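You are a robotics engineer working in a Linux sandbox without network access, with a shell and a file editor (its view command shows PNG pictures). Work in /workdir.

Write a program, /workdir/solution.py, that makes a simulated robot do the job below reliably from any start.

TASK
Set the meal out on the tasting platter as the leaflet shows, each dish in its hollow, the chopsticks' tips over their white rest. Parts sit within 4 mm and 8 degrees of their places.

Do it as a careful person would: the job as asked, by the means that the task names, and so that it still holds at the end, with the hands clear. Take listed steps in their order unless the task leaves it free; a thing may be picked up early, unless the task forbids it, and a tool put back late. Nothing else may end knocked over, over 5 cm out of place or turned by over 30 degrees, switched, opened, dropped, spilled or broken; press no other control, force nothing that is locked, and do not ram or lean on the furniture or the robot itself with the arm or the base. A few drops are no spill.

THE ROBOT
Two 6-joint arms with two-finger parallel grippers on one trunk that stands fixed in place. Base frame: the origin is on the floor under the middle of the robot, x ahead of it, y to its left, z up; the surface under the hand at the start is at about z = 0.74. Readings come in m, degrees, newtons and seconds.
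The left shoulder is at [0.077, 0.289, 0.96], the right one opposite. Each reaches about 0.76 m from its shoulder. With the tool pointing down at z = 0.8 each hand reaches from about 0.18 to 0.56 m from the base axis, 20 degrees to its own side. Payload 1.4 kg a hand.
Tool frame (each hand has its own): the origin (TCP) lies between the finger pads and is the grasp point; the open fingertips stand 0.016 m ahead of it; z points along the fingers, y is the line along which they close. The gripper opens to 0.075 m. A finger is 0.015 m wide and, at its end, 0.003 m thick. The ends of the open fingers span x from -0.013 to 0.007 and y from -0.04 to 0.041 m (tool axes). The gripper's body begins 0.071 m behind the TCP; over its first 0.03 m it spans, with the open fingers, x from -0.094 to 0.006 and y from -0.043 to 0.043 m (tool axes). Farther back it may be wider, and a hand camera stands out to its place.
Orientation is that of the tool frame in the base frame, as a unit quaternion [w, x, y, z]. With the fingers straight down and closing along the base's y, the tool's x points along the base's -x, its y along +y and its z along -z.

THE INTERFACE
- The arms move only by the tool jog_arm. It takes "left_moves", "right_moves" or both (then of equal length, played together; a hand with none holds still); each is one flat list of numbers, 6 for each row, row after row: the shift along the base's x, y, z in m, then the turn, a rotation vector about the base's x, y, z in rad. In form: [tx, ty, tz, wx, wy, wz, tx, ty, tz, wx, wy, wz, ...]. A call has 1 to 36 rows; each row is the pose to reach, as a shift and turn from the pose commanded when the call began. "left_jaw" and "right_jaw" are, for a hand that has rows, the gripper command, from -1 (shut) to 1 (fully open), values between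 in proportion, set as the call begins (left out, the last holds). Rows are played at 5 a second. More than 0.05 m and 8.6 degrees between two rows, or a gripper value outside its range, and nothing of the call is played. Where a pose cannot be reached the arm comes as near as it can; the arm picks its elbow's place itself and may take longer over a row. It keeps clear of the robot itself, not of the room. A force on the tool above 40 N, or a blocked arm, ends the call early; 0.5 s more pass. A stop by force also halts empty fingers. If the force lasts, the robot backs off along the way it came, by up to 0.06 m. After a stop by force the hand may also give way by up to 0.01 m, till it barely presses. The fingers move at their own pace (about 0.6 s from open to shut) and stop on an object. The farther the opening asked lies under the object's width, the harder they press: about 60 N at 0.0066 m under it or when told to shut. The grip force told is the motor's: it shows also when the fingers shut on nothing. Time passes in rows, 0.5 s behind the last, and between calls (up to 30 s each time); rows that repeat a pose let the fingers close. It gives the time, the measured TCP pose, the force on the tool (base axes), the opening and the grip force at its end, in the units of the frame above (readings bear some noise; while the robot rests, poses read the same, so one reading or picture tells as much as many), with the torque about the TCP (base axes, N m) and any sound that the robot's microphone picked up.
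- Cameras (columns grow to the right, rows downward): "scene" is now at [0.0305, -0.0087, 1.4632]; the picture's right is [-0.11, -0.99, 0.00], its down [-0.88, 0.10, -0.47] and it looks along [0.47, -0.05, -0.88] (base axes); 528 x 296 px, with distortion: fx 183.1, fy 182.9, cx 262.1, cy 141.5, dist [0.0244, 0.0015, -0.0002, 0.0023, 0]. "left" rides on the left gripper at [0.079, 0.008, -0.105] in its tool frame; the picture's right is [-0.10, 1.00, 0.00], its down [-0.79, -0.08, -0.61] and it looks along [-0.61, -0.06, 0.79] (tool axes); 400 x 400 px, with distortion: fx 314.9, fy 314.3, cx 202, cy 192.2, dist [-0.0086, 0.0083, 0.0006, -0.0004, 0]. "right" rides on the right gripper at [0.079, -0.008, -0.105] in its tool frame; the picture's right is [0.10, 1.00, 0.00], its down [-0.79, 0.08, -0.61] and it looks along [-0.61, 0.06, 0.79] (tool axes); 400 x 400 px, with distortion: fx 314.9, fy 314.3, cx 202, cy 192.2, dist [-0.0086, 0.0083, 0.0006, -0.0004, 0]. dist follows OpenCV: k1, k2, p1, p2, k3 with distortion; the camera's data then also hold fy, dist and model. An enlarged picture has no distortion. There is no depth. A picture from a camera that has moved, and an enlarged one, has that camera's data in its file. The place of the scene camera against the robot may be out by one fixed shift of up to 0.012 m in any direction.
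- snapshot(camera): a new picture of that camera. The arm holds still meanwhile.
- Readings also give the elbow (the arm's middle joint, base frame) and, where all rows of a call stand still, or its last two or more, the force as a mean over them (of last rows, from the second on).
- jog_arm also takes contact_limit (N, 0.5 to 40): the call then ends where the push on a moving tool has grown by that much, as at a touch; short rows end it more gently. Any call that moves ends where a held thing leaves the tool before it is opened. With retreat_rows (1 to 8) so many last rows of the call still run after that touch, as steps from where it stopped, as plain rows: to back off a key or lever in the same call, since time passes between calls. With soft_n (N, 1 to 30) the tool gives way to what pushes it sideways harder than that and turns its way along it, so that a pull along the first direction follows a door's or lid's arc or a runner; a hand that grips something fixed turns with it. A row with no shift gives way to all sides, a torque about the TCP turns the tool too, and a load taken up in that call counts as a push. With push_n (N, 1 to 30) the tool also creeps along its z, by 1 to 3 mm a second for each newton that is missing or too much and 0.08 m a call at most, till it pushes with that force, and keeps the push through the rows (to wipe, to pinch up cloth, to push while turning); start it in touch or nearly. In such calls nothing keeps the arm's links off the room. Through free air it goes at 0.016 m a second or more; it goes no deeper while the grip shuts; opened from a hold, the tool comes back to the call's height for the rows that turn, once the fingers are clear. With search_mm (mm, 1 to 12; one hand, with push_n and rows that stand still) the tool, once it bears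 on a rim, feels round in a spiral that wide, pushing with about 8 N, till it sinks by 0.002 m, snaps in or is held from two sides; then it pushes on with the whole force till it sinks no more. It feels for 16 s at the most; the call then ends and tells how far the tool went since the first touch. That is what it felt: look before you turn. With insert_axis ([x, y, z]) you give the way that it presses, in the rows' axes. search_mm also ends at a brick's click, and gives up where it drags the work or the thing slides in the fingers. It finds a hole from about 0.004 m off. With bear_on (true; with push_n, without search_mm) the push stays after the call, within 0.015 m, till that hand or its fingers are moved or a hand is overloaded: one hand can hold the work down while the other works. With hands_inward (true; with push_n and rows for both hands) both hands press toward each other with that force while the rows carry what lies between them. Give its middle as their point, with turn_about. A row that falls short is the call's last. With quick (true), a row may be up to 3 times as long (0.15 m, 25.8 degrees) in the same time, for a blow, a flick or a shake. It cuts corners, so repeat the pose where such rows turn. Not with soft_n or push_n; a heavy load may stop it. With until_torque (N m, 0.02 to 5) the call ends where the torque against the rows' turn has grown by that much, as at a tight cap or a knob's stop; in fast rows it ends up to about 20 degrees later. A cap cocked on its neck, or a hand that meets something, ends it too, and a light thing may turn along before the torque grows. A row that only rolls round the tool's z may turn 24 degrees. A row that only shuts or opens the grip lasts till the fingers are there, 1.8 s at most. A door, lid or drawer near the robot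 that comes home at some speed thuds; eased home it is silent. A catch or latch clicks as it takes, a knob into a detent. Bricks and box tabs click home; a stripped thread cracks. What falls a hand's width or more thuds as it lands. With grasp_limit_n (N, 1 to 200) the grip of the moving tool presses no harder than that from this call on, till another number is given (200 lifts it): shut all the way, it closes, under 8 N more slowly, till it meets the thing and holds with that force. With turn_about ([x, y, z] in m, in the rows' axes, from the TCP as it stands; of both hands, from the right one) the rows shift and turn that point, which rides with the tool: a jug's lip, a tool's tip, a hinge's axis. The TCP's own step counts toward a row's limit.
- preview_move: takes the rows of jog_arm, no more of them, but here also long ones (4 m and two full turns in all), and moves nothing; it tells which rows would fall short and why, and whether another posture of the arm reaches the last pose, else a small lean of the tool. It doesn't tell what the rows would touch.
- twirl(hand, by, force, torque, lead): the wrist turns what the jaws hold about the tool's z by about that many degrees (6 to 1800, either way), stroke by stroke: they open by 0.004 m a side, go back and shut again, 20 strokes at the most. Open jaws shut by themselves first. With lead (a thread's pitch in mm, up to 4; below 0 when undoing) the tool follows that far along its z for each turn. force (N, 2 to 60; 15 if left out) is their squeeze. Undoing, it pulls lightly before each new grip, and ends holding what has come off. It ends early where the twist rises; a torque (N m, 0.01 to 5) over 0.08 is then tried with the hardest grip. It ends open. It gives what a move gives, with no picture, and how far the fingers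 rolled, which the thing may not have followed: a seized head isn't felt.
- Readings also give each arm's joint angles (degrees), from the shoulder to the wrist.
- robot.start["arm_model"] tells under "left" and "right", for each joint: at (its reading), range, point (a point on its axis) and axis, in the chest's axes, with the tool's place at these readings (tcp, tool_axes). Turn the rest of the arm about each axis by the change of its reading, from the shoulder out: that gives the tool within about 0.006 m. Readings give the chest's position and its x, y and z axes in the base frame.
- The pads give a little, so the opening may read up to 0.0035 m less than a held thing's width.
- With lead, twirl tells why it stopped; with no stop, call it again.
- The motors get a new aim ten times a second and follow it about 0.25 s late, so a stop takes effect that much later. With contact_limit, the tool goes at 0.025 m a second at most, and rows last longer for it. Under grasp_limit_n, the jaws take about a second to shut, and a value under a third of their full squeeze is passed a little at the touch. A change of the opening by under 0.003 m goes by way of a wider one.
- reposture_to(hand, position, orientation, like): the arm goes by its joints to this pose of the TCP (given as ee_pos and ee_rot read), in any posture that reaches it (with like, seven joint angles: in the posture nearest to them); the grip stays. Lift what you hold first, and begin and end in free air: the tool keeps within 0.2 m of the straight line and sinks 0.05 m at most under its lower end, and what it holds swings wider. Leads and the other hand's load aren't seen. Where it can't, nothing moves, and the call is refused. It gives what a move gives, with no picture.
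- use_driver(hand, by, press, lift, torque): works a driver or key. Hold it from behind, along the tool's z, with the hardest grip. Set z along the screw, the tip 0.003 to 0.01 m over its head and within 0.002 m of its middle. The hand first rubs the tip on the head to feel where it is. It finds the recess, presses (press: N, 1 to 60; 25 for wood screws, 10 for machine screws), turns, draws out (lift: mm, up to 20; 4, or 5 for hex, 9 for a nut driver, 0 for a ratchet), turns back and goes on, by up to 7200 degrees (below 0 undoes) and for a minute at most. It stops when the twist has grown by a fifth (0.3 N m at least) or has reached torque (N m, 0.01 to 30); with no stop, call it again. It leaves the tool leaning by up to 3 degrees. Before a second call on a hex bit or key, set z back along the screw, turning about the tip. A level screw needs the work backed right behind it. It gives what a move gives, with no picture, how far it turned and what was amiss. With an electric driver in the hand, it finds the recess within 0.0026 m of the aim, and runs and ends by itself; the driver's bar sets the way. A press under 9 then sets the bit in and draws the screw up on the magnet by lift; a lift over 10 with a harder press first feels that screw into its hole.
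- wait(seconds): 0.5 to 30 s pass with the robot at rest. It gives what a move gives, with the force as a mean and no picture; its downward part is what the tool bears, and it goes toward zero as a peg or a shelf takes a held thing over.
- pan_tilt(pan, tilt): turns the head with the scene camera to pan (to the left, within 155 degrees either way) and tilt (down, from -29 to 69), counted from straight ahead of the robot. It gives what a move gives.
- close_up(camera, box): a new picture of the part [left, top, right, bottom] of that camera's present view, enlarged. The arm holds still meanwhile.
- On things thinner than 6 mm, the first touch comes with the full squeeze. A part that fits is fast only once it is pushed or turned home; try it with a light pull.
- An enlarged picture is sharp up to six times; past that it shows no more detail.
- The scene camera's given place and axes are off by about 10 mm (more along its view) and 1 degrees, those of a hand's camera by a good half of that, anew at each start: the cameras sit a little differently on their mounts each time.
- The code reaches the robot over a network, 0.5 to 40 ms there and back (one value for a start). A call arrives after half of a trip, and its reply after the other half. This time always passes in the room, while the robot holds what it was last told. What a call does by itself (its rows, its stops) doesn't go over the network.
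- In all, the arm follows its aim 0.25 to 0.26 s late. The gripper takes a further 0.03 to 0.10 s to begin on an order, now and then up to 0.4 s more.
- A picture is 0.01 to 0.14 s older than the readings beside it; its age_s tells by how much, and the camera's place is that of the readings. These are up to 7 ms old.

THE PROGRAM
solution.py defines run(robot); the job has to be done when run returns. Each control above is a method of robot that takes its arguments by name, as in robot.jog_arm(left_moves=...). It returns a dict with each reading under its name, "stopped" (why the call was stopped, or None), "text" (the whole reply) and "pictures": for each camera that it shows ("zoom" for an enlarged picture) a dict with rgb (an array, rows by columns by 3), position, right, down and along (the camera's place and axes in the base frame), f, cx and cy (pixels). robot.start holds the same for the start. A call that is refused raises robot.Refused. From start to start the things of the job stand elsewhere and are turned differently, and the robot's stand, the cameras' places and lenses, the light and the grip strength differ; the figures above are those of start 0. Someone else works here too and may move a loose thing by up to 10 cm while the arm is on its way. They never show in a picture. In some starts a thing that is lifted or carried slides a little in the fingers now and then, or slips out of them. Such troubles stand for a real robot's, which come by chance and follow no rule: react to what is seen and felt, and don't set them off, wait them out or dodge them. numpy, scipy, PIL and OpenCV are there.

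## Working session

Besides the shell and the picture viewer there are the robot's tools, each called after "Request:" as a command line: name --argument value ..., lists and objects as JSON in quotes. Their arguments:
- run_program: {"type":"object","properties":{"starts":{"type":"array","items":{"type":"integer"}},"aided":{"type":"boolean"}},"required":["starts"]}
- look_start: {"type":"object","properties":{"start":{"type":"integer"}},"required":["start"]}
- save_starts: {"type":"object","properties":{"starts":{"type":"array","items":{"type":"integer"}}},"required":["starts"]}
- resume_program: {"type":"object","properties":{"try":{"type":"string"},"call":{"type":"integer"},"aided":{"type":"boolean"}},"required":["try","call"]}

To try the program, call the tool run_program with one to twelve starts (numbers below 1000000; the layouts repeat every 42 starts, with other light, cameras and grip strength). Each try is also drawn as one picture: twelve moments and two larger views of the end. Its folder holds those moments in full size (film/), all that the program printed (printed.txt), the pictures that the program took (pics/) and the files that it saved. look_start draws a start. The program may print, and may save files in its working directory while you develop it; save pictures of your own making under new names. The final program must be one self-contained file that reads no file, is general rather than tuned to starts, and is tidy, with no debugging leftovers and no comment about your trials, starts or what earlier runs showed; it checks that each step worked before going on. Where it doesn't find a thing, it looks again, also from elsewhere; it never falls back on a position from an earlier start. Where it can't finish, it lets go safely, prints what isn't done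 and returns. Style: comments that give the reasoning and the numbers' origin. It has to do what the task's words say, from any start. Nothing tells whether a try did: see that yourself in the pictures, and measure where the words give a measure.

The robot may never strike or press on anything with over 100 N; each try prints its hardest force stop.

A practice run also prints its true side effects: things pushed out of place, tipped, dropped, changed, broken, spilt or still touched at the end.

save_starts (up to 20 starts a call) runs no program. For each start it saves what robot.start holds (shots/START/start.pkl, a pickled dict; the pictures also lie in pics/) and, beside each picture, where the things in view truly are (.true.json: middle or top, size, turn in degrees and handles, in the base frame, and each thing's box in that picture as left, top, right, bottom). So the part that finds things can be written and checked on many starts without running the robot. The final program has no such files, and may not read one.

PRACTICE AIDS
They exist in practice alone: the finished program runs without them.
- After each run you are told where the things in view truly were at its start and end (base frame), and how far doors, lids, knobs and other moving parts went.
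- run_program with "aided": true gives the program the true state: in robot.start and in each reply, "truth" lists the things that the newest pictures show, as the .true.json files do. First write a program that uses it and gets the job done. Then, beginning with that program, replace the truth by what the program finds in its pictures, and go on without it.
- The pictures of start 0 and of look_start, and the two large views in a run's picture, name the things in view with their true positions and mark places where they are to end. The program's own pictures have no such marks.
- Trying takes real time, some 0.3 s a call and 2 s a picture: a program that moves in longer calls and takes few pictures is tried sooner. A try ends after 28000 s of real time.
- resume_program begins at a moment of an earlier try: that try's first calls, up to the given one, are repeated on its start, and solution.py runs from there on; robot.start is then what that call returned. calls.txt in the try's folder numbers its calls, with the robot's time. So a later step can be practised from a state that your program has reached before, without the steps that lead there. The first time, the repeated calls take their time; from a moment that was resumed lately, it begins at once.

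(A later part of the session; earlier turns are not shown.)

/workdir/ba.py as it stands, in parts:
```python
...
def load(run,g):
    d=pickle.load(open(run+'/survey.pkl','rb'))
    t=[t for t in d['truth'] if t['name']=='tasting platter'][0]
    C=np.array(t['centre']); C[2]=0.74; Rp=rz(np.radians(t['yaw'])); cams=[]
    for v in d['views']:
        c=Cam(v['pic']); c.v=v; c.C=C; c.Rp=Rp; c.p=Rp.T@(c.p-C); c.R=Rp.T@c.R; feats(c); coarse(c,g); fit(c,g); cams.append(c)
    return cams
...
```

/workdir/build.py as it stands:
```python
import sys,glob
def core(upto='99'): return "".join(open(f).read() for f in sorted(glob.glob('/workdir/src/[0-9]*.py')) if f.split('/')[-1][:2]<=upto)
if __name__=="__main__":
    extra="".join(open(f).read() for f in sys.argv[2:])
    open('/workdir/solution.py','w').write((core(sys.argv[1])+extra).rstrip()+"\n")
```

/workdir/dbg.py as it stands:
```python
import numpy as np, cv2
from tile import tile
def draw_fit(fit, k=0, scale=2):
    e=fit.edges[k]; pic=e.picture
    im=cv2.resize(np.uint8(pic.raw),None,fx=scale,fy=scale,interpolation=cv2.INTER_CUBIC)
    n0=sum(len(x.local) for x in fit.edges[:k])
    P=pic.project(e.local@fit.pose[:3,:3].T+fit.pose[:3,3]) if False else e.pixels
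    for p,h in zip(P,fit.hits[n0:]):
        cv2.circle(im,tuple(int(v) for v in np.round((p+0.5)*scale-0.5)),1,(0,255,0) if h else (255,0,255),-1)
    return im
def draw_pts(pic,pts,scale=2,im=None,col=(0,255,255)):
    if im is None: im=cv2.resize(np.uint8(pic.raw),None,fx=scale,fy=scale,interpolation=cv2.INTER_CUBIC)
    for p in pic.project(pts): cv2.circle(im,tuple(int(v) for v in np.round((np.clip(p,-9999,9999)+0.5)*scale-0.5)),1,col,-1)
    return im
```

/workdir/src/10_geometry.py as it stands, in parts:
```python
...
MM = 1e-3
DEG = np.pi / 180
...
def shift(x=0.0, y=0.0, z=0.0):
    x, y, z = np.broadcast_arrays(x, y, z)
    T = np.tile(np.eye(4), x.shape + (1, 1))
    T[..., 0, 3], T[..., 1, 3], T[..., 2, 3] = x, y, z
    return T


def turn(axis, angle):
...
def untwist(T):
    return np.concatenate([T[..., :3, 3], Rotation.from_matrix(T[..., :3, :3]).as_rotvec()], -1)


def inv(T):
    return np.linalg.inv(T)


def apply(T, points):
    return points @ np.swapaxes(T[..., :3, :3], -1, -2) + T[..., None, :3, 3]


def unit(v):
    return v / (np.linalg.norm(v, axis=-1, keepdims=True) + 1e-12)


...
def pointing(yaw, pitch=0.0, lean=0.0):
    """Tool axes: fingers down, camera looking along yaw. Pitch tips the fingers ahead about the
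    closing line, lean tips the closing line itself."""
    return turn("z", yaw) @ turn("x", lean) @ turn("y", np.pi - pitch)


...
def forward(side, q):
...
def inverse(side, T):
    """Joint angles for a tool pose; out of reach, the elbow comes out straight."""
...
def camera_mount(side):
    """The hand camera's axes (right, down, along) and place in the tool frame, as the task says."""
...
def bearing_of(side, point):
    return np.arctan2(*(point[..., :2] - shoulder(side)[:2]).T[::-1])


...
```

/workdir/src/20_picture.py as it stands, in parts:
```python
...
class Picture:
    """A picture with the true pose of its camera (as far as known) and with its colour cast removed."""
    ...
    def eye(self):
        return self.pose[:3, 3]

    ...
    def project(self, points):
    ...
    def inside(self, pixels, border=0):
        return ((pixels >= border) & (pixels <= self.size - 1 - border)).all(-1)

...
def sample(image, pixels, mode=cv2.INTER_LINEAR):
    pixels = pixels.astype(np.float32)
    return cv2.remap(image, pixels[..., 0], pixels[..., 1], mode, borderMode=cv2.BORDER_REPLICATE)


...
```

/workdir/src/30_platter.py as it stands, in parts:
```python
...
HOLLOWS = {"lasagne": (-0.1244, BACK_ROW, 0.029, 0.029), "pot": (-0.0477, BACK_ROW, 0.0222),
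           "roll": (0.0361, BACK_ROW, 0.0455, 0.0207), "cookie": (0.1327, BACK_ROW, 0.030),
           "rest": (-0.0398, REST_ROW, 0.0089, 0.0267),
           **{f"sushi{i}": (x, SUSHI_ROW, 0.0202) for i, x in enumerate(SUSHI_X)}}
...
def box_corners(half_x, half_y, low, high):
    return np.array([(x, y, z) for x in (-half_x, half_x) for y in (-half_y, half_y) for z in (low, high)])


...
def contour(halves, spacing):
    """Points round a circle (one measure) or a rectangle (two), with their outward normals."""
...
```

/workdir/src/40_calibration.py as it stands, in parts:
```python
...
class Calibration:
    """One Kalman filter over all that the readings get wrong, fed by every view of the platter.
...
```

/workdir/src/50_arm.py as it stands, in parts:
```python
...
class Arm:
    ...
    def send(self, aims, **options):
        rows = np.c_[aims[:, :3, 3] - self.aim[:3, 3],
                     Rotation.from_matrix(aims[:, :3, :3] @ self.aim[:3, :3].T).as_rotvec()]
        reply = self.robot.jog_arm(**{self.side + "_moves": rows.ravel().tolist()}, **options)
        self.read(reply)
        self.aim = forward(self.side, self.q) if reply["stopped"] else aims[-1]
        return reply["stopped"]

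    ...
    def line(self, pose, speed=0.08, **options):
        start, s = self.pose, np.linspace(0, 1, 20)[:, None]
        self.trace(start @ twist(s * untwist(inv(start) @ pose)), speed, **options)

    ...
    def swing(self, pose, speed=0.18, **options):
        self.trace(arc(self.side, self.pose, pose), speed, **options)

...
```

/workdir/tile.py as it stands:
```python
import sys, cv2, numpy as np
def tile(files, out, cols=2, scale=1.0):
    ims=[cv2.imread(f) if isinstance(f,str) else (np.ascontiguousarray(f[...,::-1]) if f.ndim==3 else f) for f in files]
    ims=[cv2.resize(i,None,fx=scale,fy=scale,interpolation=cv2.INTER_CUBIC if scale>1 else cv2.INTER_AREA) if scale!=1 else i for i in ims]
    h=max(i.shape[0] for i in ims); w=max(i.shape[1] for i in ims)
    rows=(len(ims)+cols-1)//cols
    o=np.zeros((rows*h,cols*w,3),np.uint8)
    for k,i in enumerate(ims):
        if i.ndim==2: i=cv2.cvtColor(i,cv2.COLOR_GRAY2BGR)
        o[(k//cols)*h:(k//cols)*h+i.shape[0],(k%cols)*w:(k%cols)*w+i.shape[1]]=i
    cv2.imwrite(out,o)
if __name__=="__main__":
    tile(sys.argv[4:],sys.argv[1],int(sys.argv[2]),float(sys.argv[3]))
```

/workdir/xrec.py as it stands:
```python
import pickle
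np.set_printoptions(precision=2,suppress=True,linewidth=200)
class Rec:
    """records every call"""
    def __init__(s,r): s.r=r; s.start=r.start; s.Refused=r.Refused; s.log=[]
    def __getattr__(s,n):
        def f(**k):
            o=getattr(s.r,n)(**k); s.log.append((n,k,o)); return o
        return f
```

```bash
cd /workdir && cat >> dbg.py <<'EOF'
def plot(series,size=(500,300),title=''):
    W,H=size; im=np.full((H,W,3),255,np.uint8)
    X=np.concatenate([s[0] for s in series]); Y=np.concatenate([s[1] for s in series])
    x0,x1,y0,y1=X.min(),X.max()+1e-9,Y.min(),Y.max()+1e-9
    cols=[(0,0,200),(200,0,0),(0,150,0),(200,120,0),(150,0,150),(0,150,150)]
    for k,(x,y) in enumerate(series):
        p=np.c_[(np.array(x)-x0)/(x1-x0)*(W-20)+10,H-10-(np.array(y)-y0)/(y1-y0)*(H-35)].astype(np.int32)
        cv2.polylines(im,[p],False,cols[k%6],1)
        for q in p: cv2.circle(im,tuple(int(v) for v in q),2,cols[k%6],-1)
    cv2.putText(im,f'{title} x {x0:.2f}..{x1:.2f} y {y0:.2f}..{y1:.2f}',(5,15),0,0.45,(0,0,0),1); cv2.rectangle(im,(0,0),(W-1,H-1),(128,128,128))
    return im
EOF
cat > t2.py <<'EOF'
import pickle
from dbg import *
np.set_printoptions(precision=2,suppress=True,linewidth=220)
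o=pickle.load(open('runs/008_start1/out.pkl','rb'))
r=np.degrees(o['ramp'])
tile([plot([(r[:,j],r[:,6+j])],title=f'j{j+1}') for j in range(6)],'my/a.png',3)
for k in ('n1','n4','n10','d1','d2'):
    r=np.degrees(o[k]); lead=r[:,:6]-r[:,6:12]
    print(k,'abs mean',np.abs(lead).mean(0),'sd',np.abs(lead).std(0),'| mean',lead.mean(0),'sd',lead.std(0))
r=np.degrees(o['ramp']); print((r[:10,6:12]-r[:10,12:]))
EOF
python3 t2.py
```

```text
n1 abs mean [0.24 0.89 0.5  0.42 0.26 0.3 ] sd [0.09 0.17 0.32 0.19 0.09 0.11] | mean [ 0.02 -0.04 -0.34  0.29  0.07 -0.07] sd [0.26 0.9  0.48 0.36 0.26 0.32]
n4 abs mean [0.27 0.87 0.47 0.37 0.33 0.39] sd [0.07 0.18 0.3  0.23 0.11 0.12] | mean [ 0.09  0.1  -0.37  0.3   0.16 -0.05] sd [0.26 0.88 0.42 0.32 0.3  0.41]
n10 abs mean [0.26 0.83 0.6  0.4  0.34 0.34] sd [0.07 0.19 0.26 0.23 0.15 0.15] | mean [ 0.09  0.13 -0.44  0.37  0.15 -0.03] sd [0.25 0.84 0.48 0.29 0.34 0.37]
d1 abs mean [0.1  0.1  0.46 0.18 0.07 0.09] sd [0.07 0.07 0.12 0.09 0.05 0.04] | mean [-0.01  0.01 -0.46  0.18  0.05 -0.05] sd [0.13 0.12 0.12 0.11 0.07 0.08]
d2 abs mean [0.06 0.11 0.49 0.43 0.1  0.07] sd [0.04 0.06 0.2  0.11 0.05 0.05] | mean [ 0.03  0.04 -0.49  0.43  0.09 -0.  ] sd [0.07 0.11 0.2  0.11 0.08 0.08]
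[[  0.02  -0.04  -0.04   0.03 -89.98   0.07]
 [  0.03  -0.05   0.02  -0.02 -89.88   0.08]
 [ -0.02  -0.13   0.2   -0.13 -89.89   0.03]
 [  0.    -0.03   0.02  -0.   -89.98  -0.05]
 [ -0.01  -0.01  -0.02   0.01 -89.98  -0.06]
 [  0.01   0.01  -0.1    0.08 -89.98  -0.05]
 [  0.01  -0.01  -0.06   0.06 -89.98  -0.04]
 [ -0.06   0.06  -0.13   0.12 -90.01   0.01]
 [  0.03   0.13  -0.16   0.19 -90.04  -0.  ]
 [ -0.01   0.01   0.06  -0.03 -90.12  -0.01]]
```

View /workdir/my/a.png

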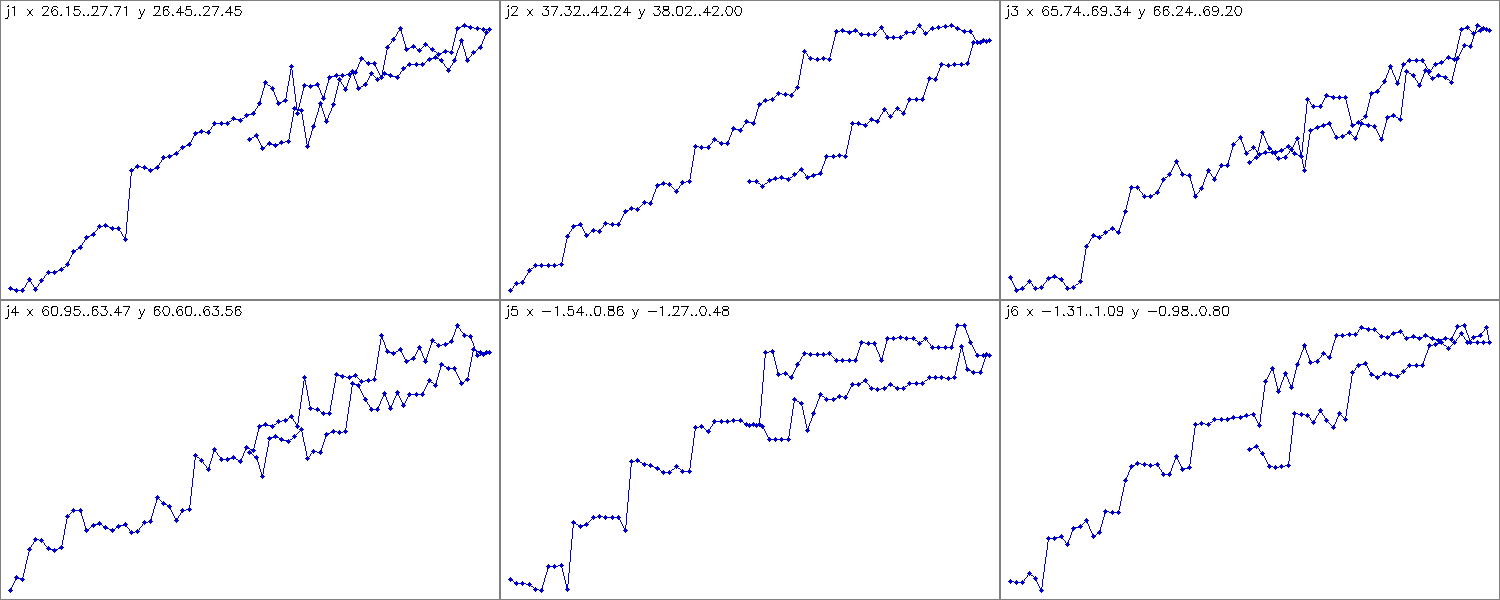

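```bash
cd /workdir && cat > t2.py <<'EOF'
import build,pickle
from dbg import *
exec(build.core())
np.set_printoptions(precision=2,suppress=True,linewidth=220)
o=pickle.load(open('runs/008_start1/out.pkl','rb'))
r=np.degrees(o['ramp']); r[:,16]-=90
tile([plot([(r[:,j],r[:,12+j])],title=f'j{j+1}') for j in range(6)],'my/a.png',3)
d=untwist(inv(forward('right',r[:,12:]*DEG))@forward('right',r[:,6:12]*DEG)); print(d.mean(0)*1e3,d.std(0)*1e3)
print((r[:,6:12]-r[:,12:]).std(0))
for k in ('n1','n4','n10','d1','d2'):
    r=np.degrees(o[k]); r[:,16]-=90; lead=r[:,:6]-r[:,12:]-[0,0,-0.45,0.3,0.07,-0.03]
    if k[0]=='n':
        s=np.sign(np.diff(r[:,12:],axis=0)); l=lead[1:]*s; print(k,l.mean(0),l.std(0))
    else: print(k,lead.mean(0),lead.std(0))
EOF
python3 t2.py
```

```text
[ 0.04 -0.02 -0.2  -0.12 -0.02  0.2 ] [0.2  0.25 0.24 0.9  0.95 1.  ]
[0.03 0.06 0.1  0.08 0.05 0.05]
n1 [0.26 0.88 0.31 0.26 0.24 0.31] [0.1  0.19 0.31 0.18 0.09 0.12]
n4 [0.26 0.81 0.23 0.16 0.28 0.36] [0.07 0.29 0.32 0.23 0.09 0.13]
n10 [0.26 0.83 0.23 0.18 0.31 0.32] [0.07 0.17 0.42 0.2  0.13 0.11]
d1 [-0.03 -0.01 -0.03 -0.09 -0.04 -0.02] [0.14 0.11 0.13 0.09 0.07 0.08]
d2 [ 0.03 -0.02  0.05  0.08  0.    0.02] [0.07 0.11 0.18 0.09 0.06 0.06]
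```

View /workdir/my/a.png

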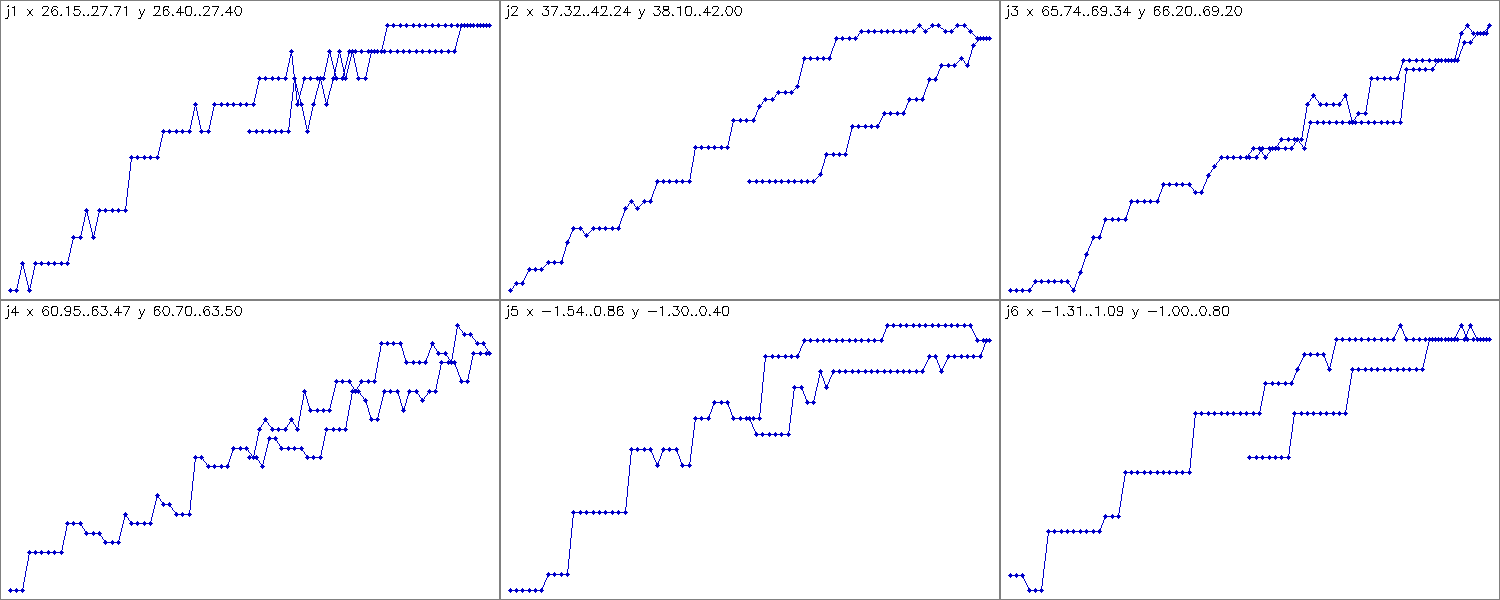

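```bash
cd /workdir && cat > x2.py <<'EOF'
def run(robot):
    cal=Calibration(); h='right'; arm=Arm(robot,h,cal); L=open('log.txt','w')
    def P(*a): print(*a,file=L,flush=True)
    S=np.array([0.26,0.83,0.4,0.3,0.28,0.32])*DEG; rng=np.random.default_rng(0); bias=np.zeros(6); raw=[]
    def go(aims):
        q0=arm.q; arm.send(forward(h,np.array(aims))); raw.append((q0,np.array(aims),arm.q,arm.reply['right_joint angles']))
    def err(T): return (turn('z',-bearing_of(h,T[:3,3]))[:3,:3]@(forward(h,arm.q)[:3,3]-T[:3,3]))*1e3
    D=np.array([1.8,-1.6,1.4,-1.25,1.1,-1.0,0.9,-0.8,0.7,-0.6,0.4,0])
    for p,yaw,pitch in (([0.45,-0.1,0.86],0,5),([0.56,0.0,0.86],10,30),([0.33,-0.15,0.86],60,0)):
        T0=shift(*p)@pointing(bearing_of(h,np.array(p))+yaw*DEG,pitch*DEG); arm.swing(T0)
        for k in range(2):
            q=inverse(h,T0); go([q+bias+x*S for x in D]); bias+=q-arm.q
        P('bias',bias/DEG)
        res={k:[] for k in ('line','w1','w2','w3','j2','d1','d2','d3','dj2','dline')}
        for k in range(7):
            T=shift(*rng.uniform(-3,3,3)*MM)@T0; q=inverse(h,T); qa=inverse(h,shift(z=0.025)@T)
            go([qa+bias]*2)
            s=np.sign(q-arm.q); a=arm.q.copy(); go([a+(q-a)*u+bias+s*S for u in (0.15,0.4,0.65,0.85,0.95,1,1)]); res['line'].append(err(T))
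            extra=np.zeros(6)
            for w in ('w1','w2','w3'):
                J=np.stack([(forward(h,arm.q+1e-5*e)[:3,3]-forward(h,arm.q)[:3,3])/1e-5 for e in np.eye(6)],1)
                d=np.linalg.solve(J[:,[1,3,4]],T[:3,3]-forward(h,arm.q)[:3,3]); step=np.zeros(6); step[3:5]=d[1:]
                step*=np.abs(step)>0.12*DEG; s=np.sign(step); b=arm.q+bias+step
                go([b-s*(S+0.7*DEG)]*2+[b+s*S*u for u in(0,1,1,1)]+[b])
                J2=J[:,1]; e=(forward(h,arm.q)[:3,3]-T[:3,3]); e=e-J2*e[2]/J2[2]
                res[w].append(turn('z',-bearing_of(h,T[:3,3]))[:3,:3]@e*1e3)
            def descend(name):
                a=arm.q.copy(); e2=np.eye(6)[1]
                go([a+bias+e2*(S+u*1.1*DEG) for u in (0,0.33,0.66,1,1)]); b=a.copy(); b[1]=arm.q[1]; res[name].append(np.r_[err(forward(h,b))[:2],(arm.q[1]-a[1])/DEG])
            descend('j2')
            c=np.zeros(6)
            for w in ('d1','d2','d3'):
                go([q+bias+c+x*S for x in D]); c+=0.6*(q-arm.q); res[w].append(err(T))
            if k%2: descend('dj2')
            else:
                a=arm.q.copy(); Tb=shift(z=-0.008)@forward(h,a); b=inverse(h,Tb); s=np.sign(b-a)*(np.abs(b-a)>0.1*DEG)
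                go([a+(b-a)*u+bias+c+s*S for u in (0,0.33,0.66,1,1)]); res['dline'].append(err(Tb))
        for k,v in res.items(): P(k,'mean',np.mean(v,0),'rms',np.sqrt(np.mean(np.square(v),0)),'max',np.abs(v).max(0))
    pickle.dump(raw,open('out.pkl','wb'))
EOF
python3 build.py 60 xrec.py x2.py
```

```text
(no output)
```

Request:
run_program --starts '[1]' --aided true

```text
start 1: the program ran to its end; ended at 457 s after 219 calls; force stops 0; side effects: none; picture: runs/009_start1/film.png
truly, at the start (base frame, m): tasting platter middle [0.471, 0.057, 0.76], turned -85.0 degrees; nori sushi piece middle [0.516, 0.338, 0.756], turned -40.0 degrees; cucumber sushi piece middle [0.464, 0.412, 0.756], turned 31.0 degrees; sesame sushi piece middle [0.614, 0.364, 0.752], turned 50.0 degrees; sesame sushi piece middle [0.276, 0.283, 0.752], turned -40.0 degrees; nori sushi piece middle [0.316, 0.478, 0.752], turned 35.0 degrees; cucumber sushi piece middle [0.25, 0.377, 0.752], turned -102.0 degrees; lasagne square middle [0.449, -0.216, 0.762], turned 104.0 degrees; peanut sauce pot middle [0.359, -0.331, 0.76], turned -66.0 degrees; mint summer roll middle [0.636, -0.23, 0.758], turned -160.0 degrees; small cookie sandwich middle [0.571, -0.426, 0.757], turned -3.0 degrees; chopstick rest middle [0.24, -0.062, 0.751], turned -170.0 degrees; red chopstick middle [0.277, 0.062, 0.761], turned -90.0 degrees; red chopstick middle [0.301, 0.062, 0.761], turned -90.0 degrees; chopstick holder middle [0.289, 0.047, 0.751], turned -90.0 degrees; sushi tray middle [0.45, 0.36, 0.745], turned -90.0 degrees
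truly, at the end (base frame, m): tasting platter middle [0.471, 0.057, 0.76], turned -85.0 degrees; nori sushi piece middle [0.516, 0.338, 0.756], turned -40.0 degrees; cucumber sushi piece middle [0.464, 0.412, 0.756], turned 31.0 degrees; sesame sushi piece middle [0.614, 0.364, 0.752], turned 50.0 degrees; sesame sushi piece middle [0.276, 0.283, 0.752], turned -40.0 degrees; nori sushi piece middle [0.316, 0.478, 0.752], turned 35.0 degrees; cucumber sushi piece middle [0.25, 0.377, 0.752], turned -102.0 degrees; lasagne square middle [0.449, -0.216, 0.762], turned 104.0 degrees; peanut sauce pot middle [0.359, -0.331, 0.76], turned -66.0 degrees; mint summer roll middle [0.636, -0.23, 0.758], turned -160.0 degrees; chopstick rest middle [0.24, -0.062, 0.751], turned -170.0 degrees; red chopstick middle [0.277, 0.062, 0.761], turned -90.0 degrees; red chopstick middle [0.301, 0.062, 0.761], turned -90.0 degrees; takeaway tray middle [0.447, -0.265, 0.745], turned -91.0 degrees; chopstick holder middle [0.289, 0.047, 0.751], turned -90.0 degrees; sushi tray middle [0.45, 0.36, 0.745], turned -90.0 degrees
```

```bash
cd /workdir && cat runs/009_start1/log.txt
```

```text
bias [-0.1  -0.01 -0.2  -0.04 -0.13 -0.23]
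line mean [ 0.74 -0.28  0.31] rms [0.84 1.01 1.34] max [1.33 1.82 1.82]
w1 mean [ 0.79 -0.4  -0.  ] rms [0.92 0.93 0.  ] max [1.27 2.02 0.  ]
w2 mean [ 1.03 -0.18  0.  ] rms [1.18 0.38 0.  ] max [1.92 0.6  0.  ]
w3 mean [0.93 0.12 0.  ] rms [1.19 0.17 0.  ] max [1.89 0.42 0.  ]
j2 mean [ 0.55 -0.1   1.03] rms [0.71 0.39 1.04] max [1.02 0.68 1.35]
d1 mean [ 0.01 -0.3  -1.06] rms [0.45 0.61 1.14] max [0.65 1.44 1.85]
d2 mean [ 0.69 -0.13 -0.03] rms [1.02 0.22 0.85] max [1.9  0.4  1.42]
d3 mean [-0.31  0.21 -0.23] rms [0.65 0.51 0.52] max [1.   1.12 0.77]
dj2 mean [ 1.41 -0.47  0.95] rms [1.5  0.49 0.96] max [2.07 0.67 1.03]
dline mean [ 0.66 -0.36  0.67] rms [0.68 0.48 0.79] max [0.89 0.9  1.1 ]
bias [-0.03 -0.09  0.34 -0.48  0.06  0.05]
line mean [-0.17 -0.5  -1.93] rms [0.51 1.25 2.99] max [1.14 1.98 7.18]
w1 mean [ 0.28 -0.52  0.  ] rms [0.43 0.62 0.  ] max [0.61 1.25 0.  ]
w2 mean [ 0.22 -0.54  0.  ] rms [0.67 0.91 0.  ] max [1.   1.72 0.  ]
w3 mean [ 0.85 -0.64  0.  ] rms [1.14 0.76 0.  ] max [1.68 1.29 0.  ]
j2 mean [0.27 0.06 0.66] rms [0.65 0.24 0.69] max [1.26 0.42 0.95]
d1 mean [ 0.32 -0.59 -1.  ] rms [1.19 0.83 2.31] max [2.66 1.46 3.98]
d2 mean [-0.08 -0.25 -0.55] rms [1.24 0.68 3.24] max [2.57 1.39 4.69]
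d3 mean [ 0.07  0.28 -0.04] rms [0.96 0.4  1.37] max [1.75 0.58 2.04]
dj2 mean [-0.42 -0.06  0.61] rms [0.66 0.22 0.76] max [0.94 0.3  1.04]
dline mean [ 0.19 -0.12  1.2 ] rms [1.23 0.12 2.58] max [1.71 0.15 4.1 ]
bias [ 0.01  0.19 -0.23  0.14  0.12  0.12]
line mean [-0.57 -0.05 -1.95] rms [0.71 0.47 2.08] max [1.3  0.67 3.54]
w1 mean [-0.15 -0.17  0.  ] rms [0.44 0.62 0.  ] max [0.74 1.47 0.  ]
w2 mean [-0.16 -0.16  0.  ] rms [0.27 0.45 0.  ] max [0.4  0.85 0.  ]
w3 mean [-0.28 -0.2   0.  ] rms [0.45 0.52 0.  ] max [0.72 1.19 0.  ]
j2 mean [-0.28 -0.06  1.42] rms [0.42 0.22 1.43] max [0.67 0.46 1.65]
d1 mean [-0.58 -0.29 -0.87] rms [0.63 0.4  0.98] max [1.03 0.79 1.51]
d2 mean [-0.34  0.02 -0.  ] rms [0.69 0.4  0.41] max [1.15 0.76 0.7 ]
d3 mean [ 0.32 -0.26  0.23] rms [0.69 0.42 0.43] max [1.62 0.81 0.85]
dj2 mean [-0.47  0.11  1.42] rms [0.6  0.33 1.42] max [0.87 0.37 1.55]
dline mean [-0.51  0.22 -1.1 ] rms [0.52 0.36 1.11] max [0.61 0.5  1.3 ]
```

```bash
cd /workdir && cat > t2.py <<'EOF'
import build,pickle
from dbg import *
exec(build.core())
o=pickle.load(open('runs/007_start1/out.pkl','rb'))
P=[(n,k,r) for n,k,r in o['log'] if n in('snapshot','close_up')]
ims=[list(r['pictures'].values())[0]['rgb'] for n,k,r in P]
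idx=[i for i,(n,k,r) in enumerate(P) if n=='close_up' and k['camera']=='left']
print(idx)
tile([ims[3],ims[4],ims[5],ims[idx[0]-1]]+[ims[i] for i in idx],'my/a.png',4)
H=o['hand']
tile([np.uint8(v[2]['raw']) for v in H[:3]]+[np.uint8(v[3]['raw']) for v in H[:3]],'my/b.png',3)
EOF
python3 t2.py
```

```text
[27, 28, 30, 31]
```

View /workdir/my/a.png

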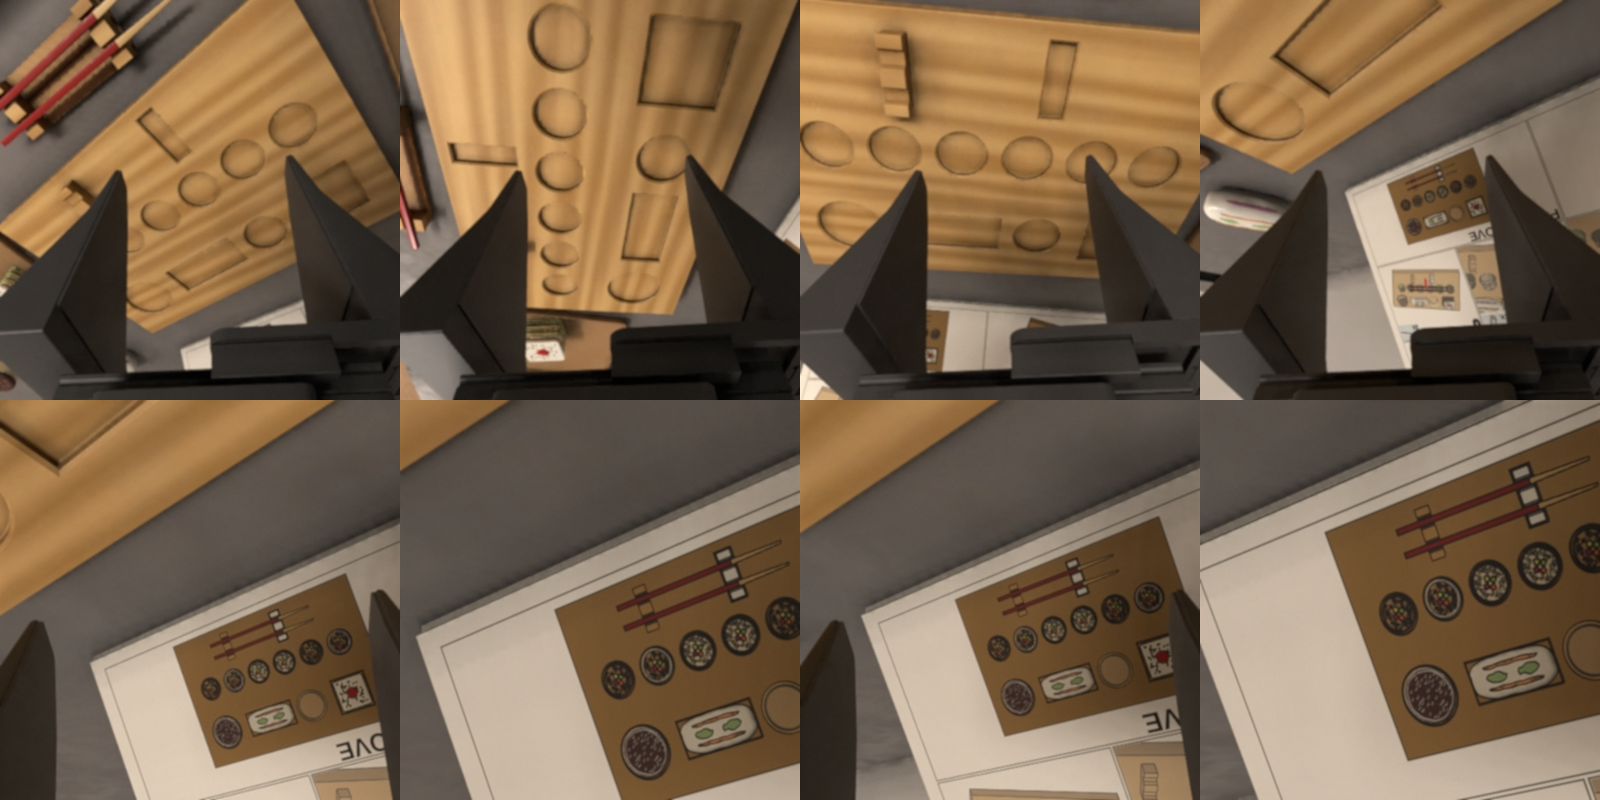

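View /workdir/my/b.png

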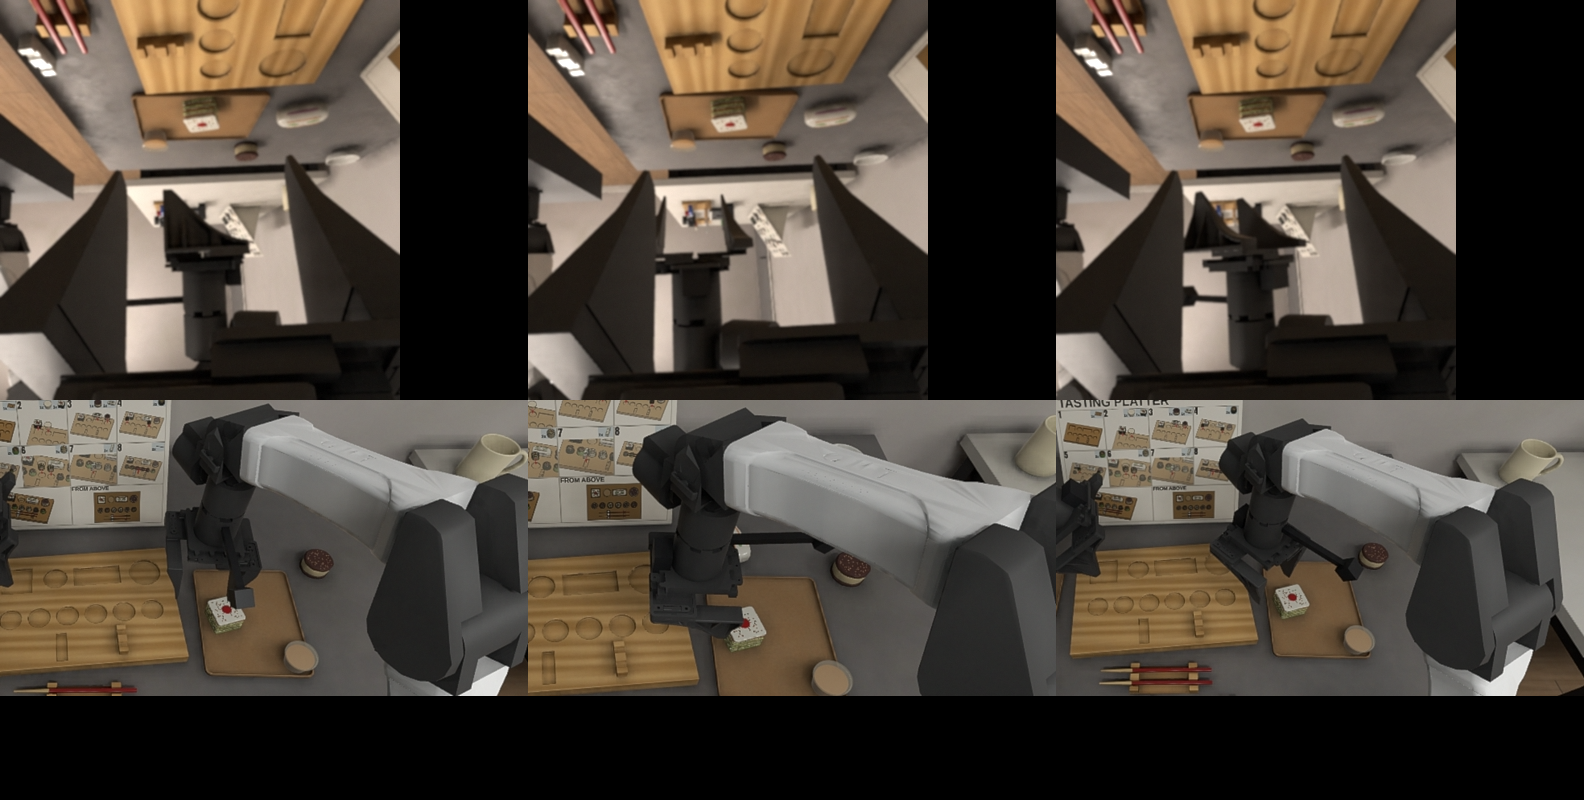

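```bash
cd /workdir && cat > t2.py <<'EOF'
import build,pickle
from dbg import *
exec(build.core())
o=pickle.load(open('runs/007_start1/out.pkl','rb'))
P=[(n,k,r) for n,k,r in o['log'] if n in('snapshot','close_up')]
D=[list(r['pictures'].values())[0] for n,k,r in P]
a,b=D[30],D[31]
# edges of the brown panel by line fits
def lines(d):
    im=np.float32(d['rgb']); m=np.uint8((im[...,0]-im[...,2])/(im.sum(2)+20)>0.13)
    return m
def sub(d,p0,p1):
    g=cv2.GaussianBlur(np.float32(d['rgb'][...,2]),(0,0),0.7); p0,p1=np.array(p0,float),np.array(p1,float); n=unit((p1-p0)[::-1]*[1,-1]); pts=[]
    for s in np.linspace(0.08,0.92,30):
        p=p0+s*(p1-p0); t=np.arange(-6,6.01,0.1); v=sample(g,(p+t[:,None]*n)[None])[0]; k=np.abs(np.gradient(cv2.GaussianBlur(v[None],(0,0),4)[0])).argmax(); pts.append(p+t[k]*n)
    pts=(np.array(pts)-[d['cx'],d['cy']])/d['f']; u,s,vt=np.linalg.svd(np.c_[pts,np.ones(len(pts))]); return vt[-1]
top=sub(b,(126,132),(400,30)); left=sub(b,(126,132),(208,358)); bot=sub(b,(208,358),(400,318)); right=sub(a,(359,117),(378,185))
right2=sub(D[27],(346,175),(378,290))
def X(l,m): p=np.cross(l,m); return p[:2]/p[2]
C=np.array([X(top,left),X(top,right),X(bot,right),X(bot,left)])
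S=4; W=np.array([(185,-125),(-185,-125),(-185,125),(185,125)])*[S,-S]+[200*S,135*S]
ims=[]
for d in (b,a):
    H=cv2.getPerspectiveTransform(np.float32(C*d['f']+[d['cx'],d['cy']]),np.float32(W))
    im=cv2.warpPerspective(d['rgb'],H,(400*S,270*S),flags=cv2.INTER_CUBIC)
    ims.append(im)
im=np.where(ims[0].sum(2,keepdims=True)>0,ims[0],ims[1]); im=np.uint8(np.clip(im*1.5,0,255))
for x in range(-120,121,10): cv2.line(im,(200*S+x*S,int((135+112)*S)),(200*S+x*S,int((135+116+(x%50==0)*4)*S)),(0,0,255),1)
for h in HOLLOWS.values():
    for p in contour(h[2:],2*MM)[0]: cv2.circle(im,(int((p[0]+h[0])*1e3*S+200*S),int(135*S-(p[1]+h[1])*1e3*S)),1,(0,255,255),-1)
for x in (-105,105,62,78): cv2.line(im,(200*S+x*S,int((135+60)*S)),(200*S+x*S,int((135+111)*S)),(0,255,0),1)
for y in (73.5,97.5): cv2.line(im,(80*S,int((135+y)*S)),(320*S,int((135+y)*S)),(0,255,0),1)
tile([im[480:]],'my/a.png',1)
ims=[]
for T,q,l,z in o['hand']:
    for v in (l,z):
        pic=Picture.__new__(Picture); pic.__dict__=v
        pts=apply(T@camera_mount('right'),box_corners(0.011,0.011,-0.026,-0.004)); c=pic.project(pts).mean(0); 
        if not pic.inside(c,10): continue
        im=draw_pts(pic,pts,6); im=np.uint8(np.clip(im*2.0,0,255)); u,w=np.clip((c*6).astype(int)-130,0,None); ims.append(im[w:w+260,u:u+260])
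tile(ims,'my/b.png',6)
EOF
python3 t2.py
```

```text
(no output)
```

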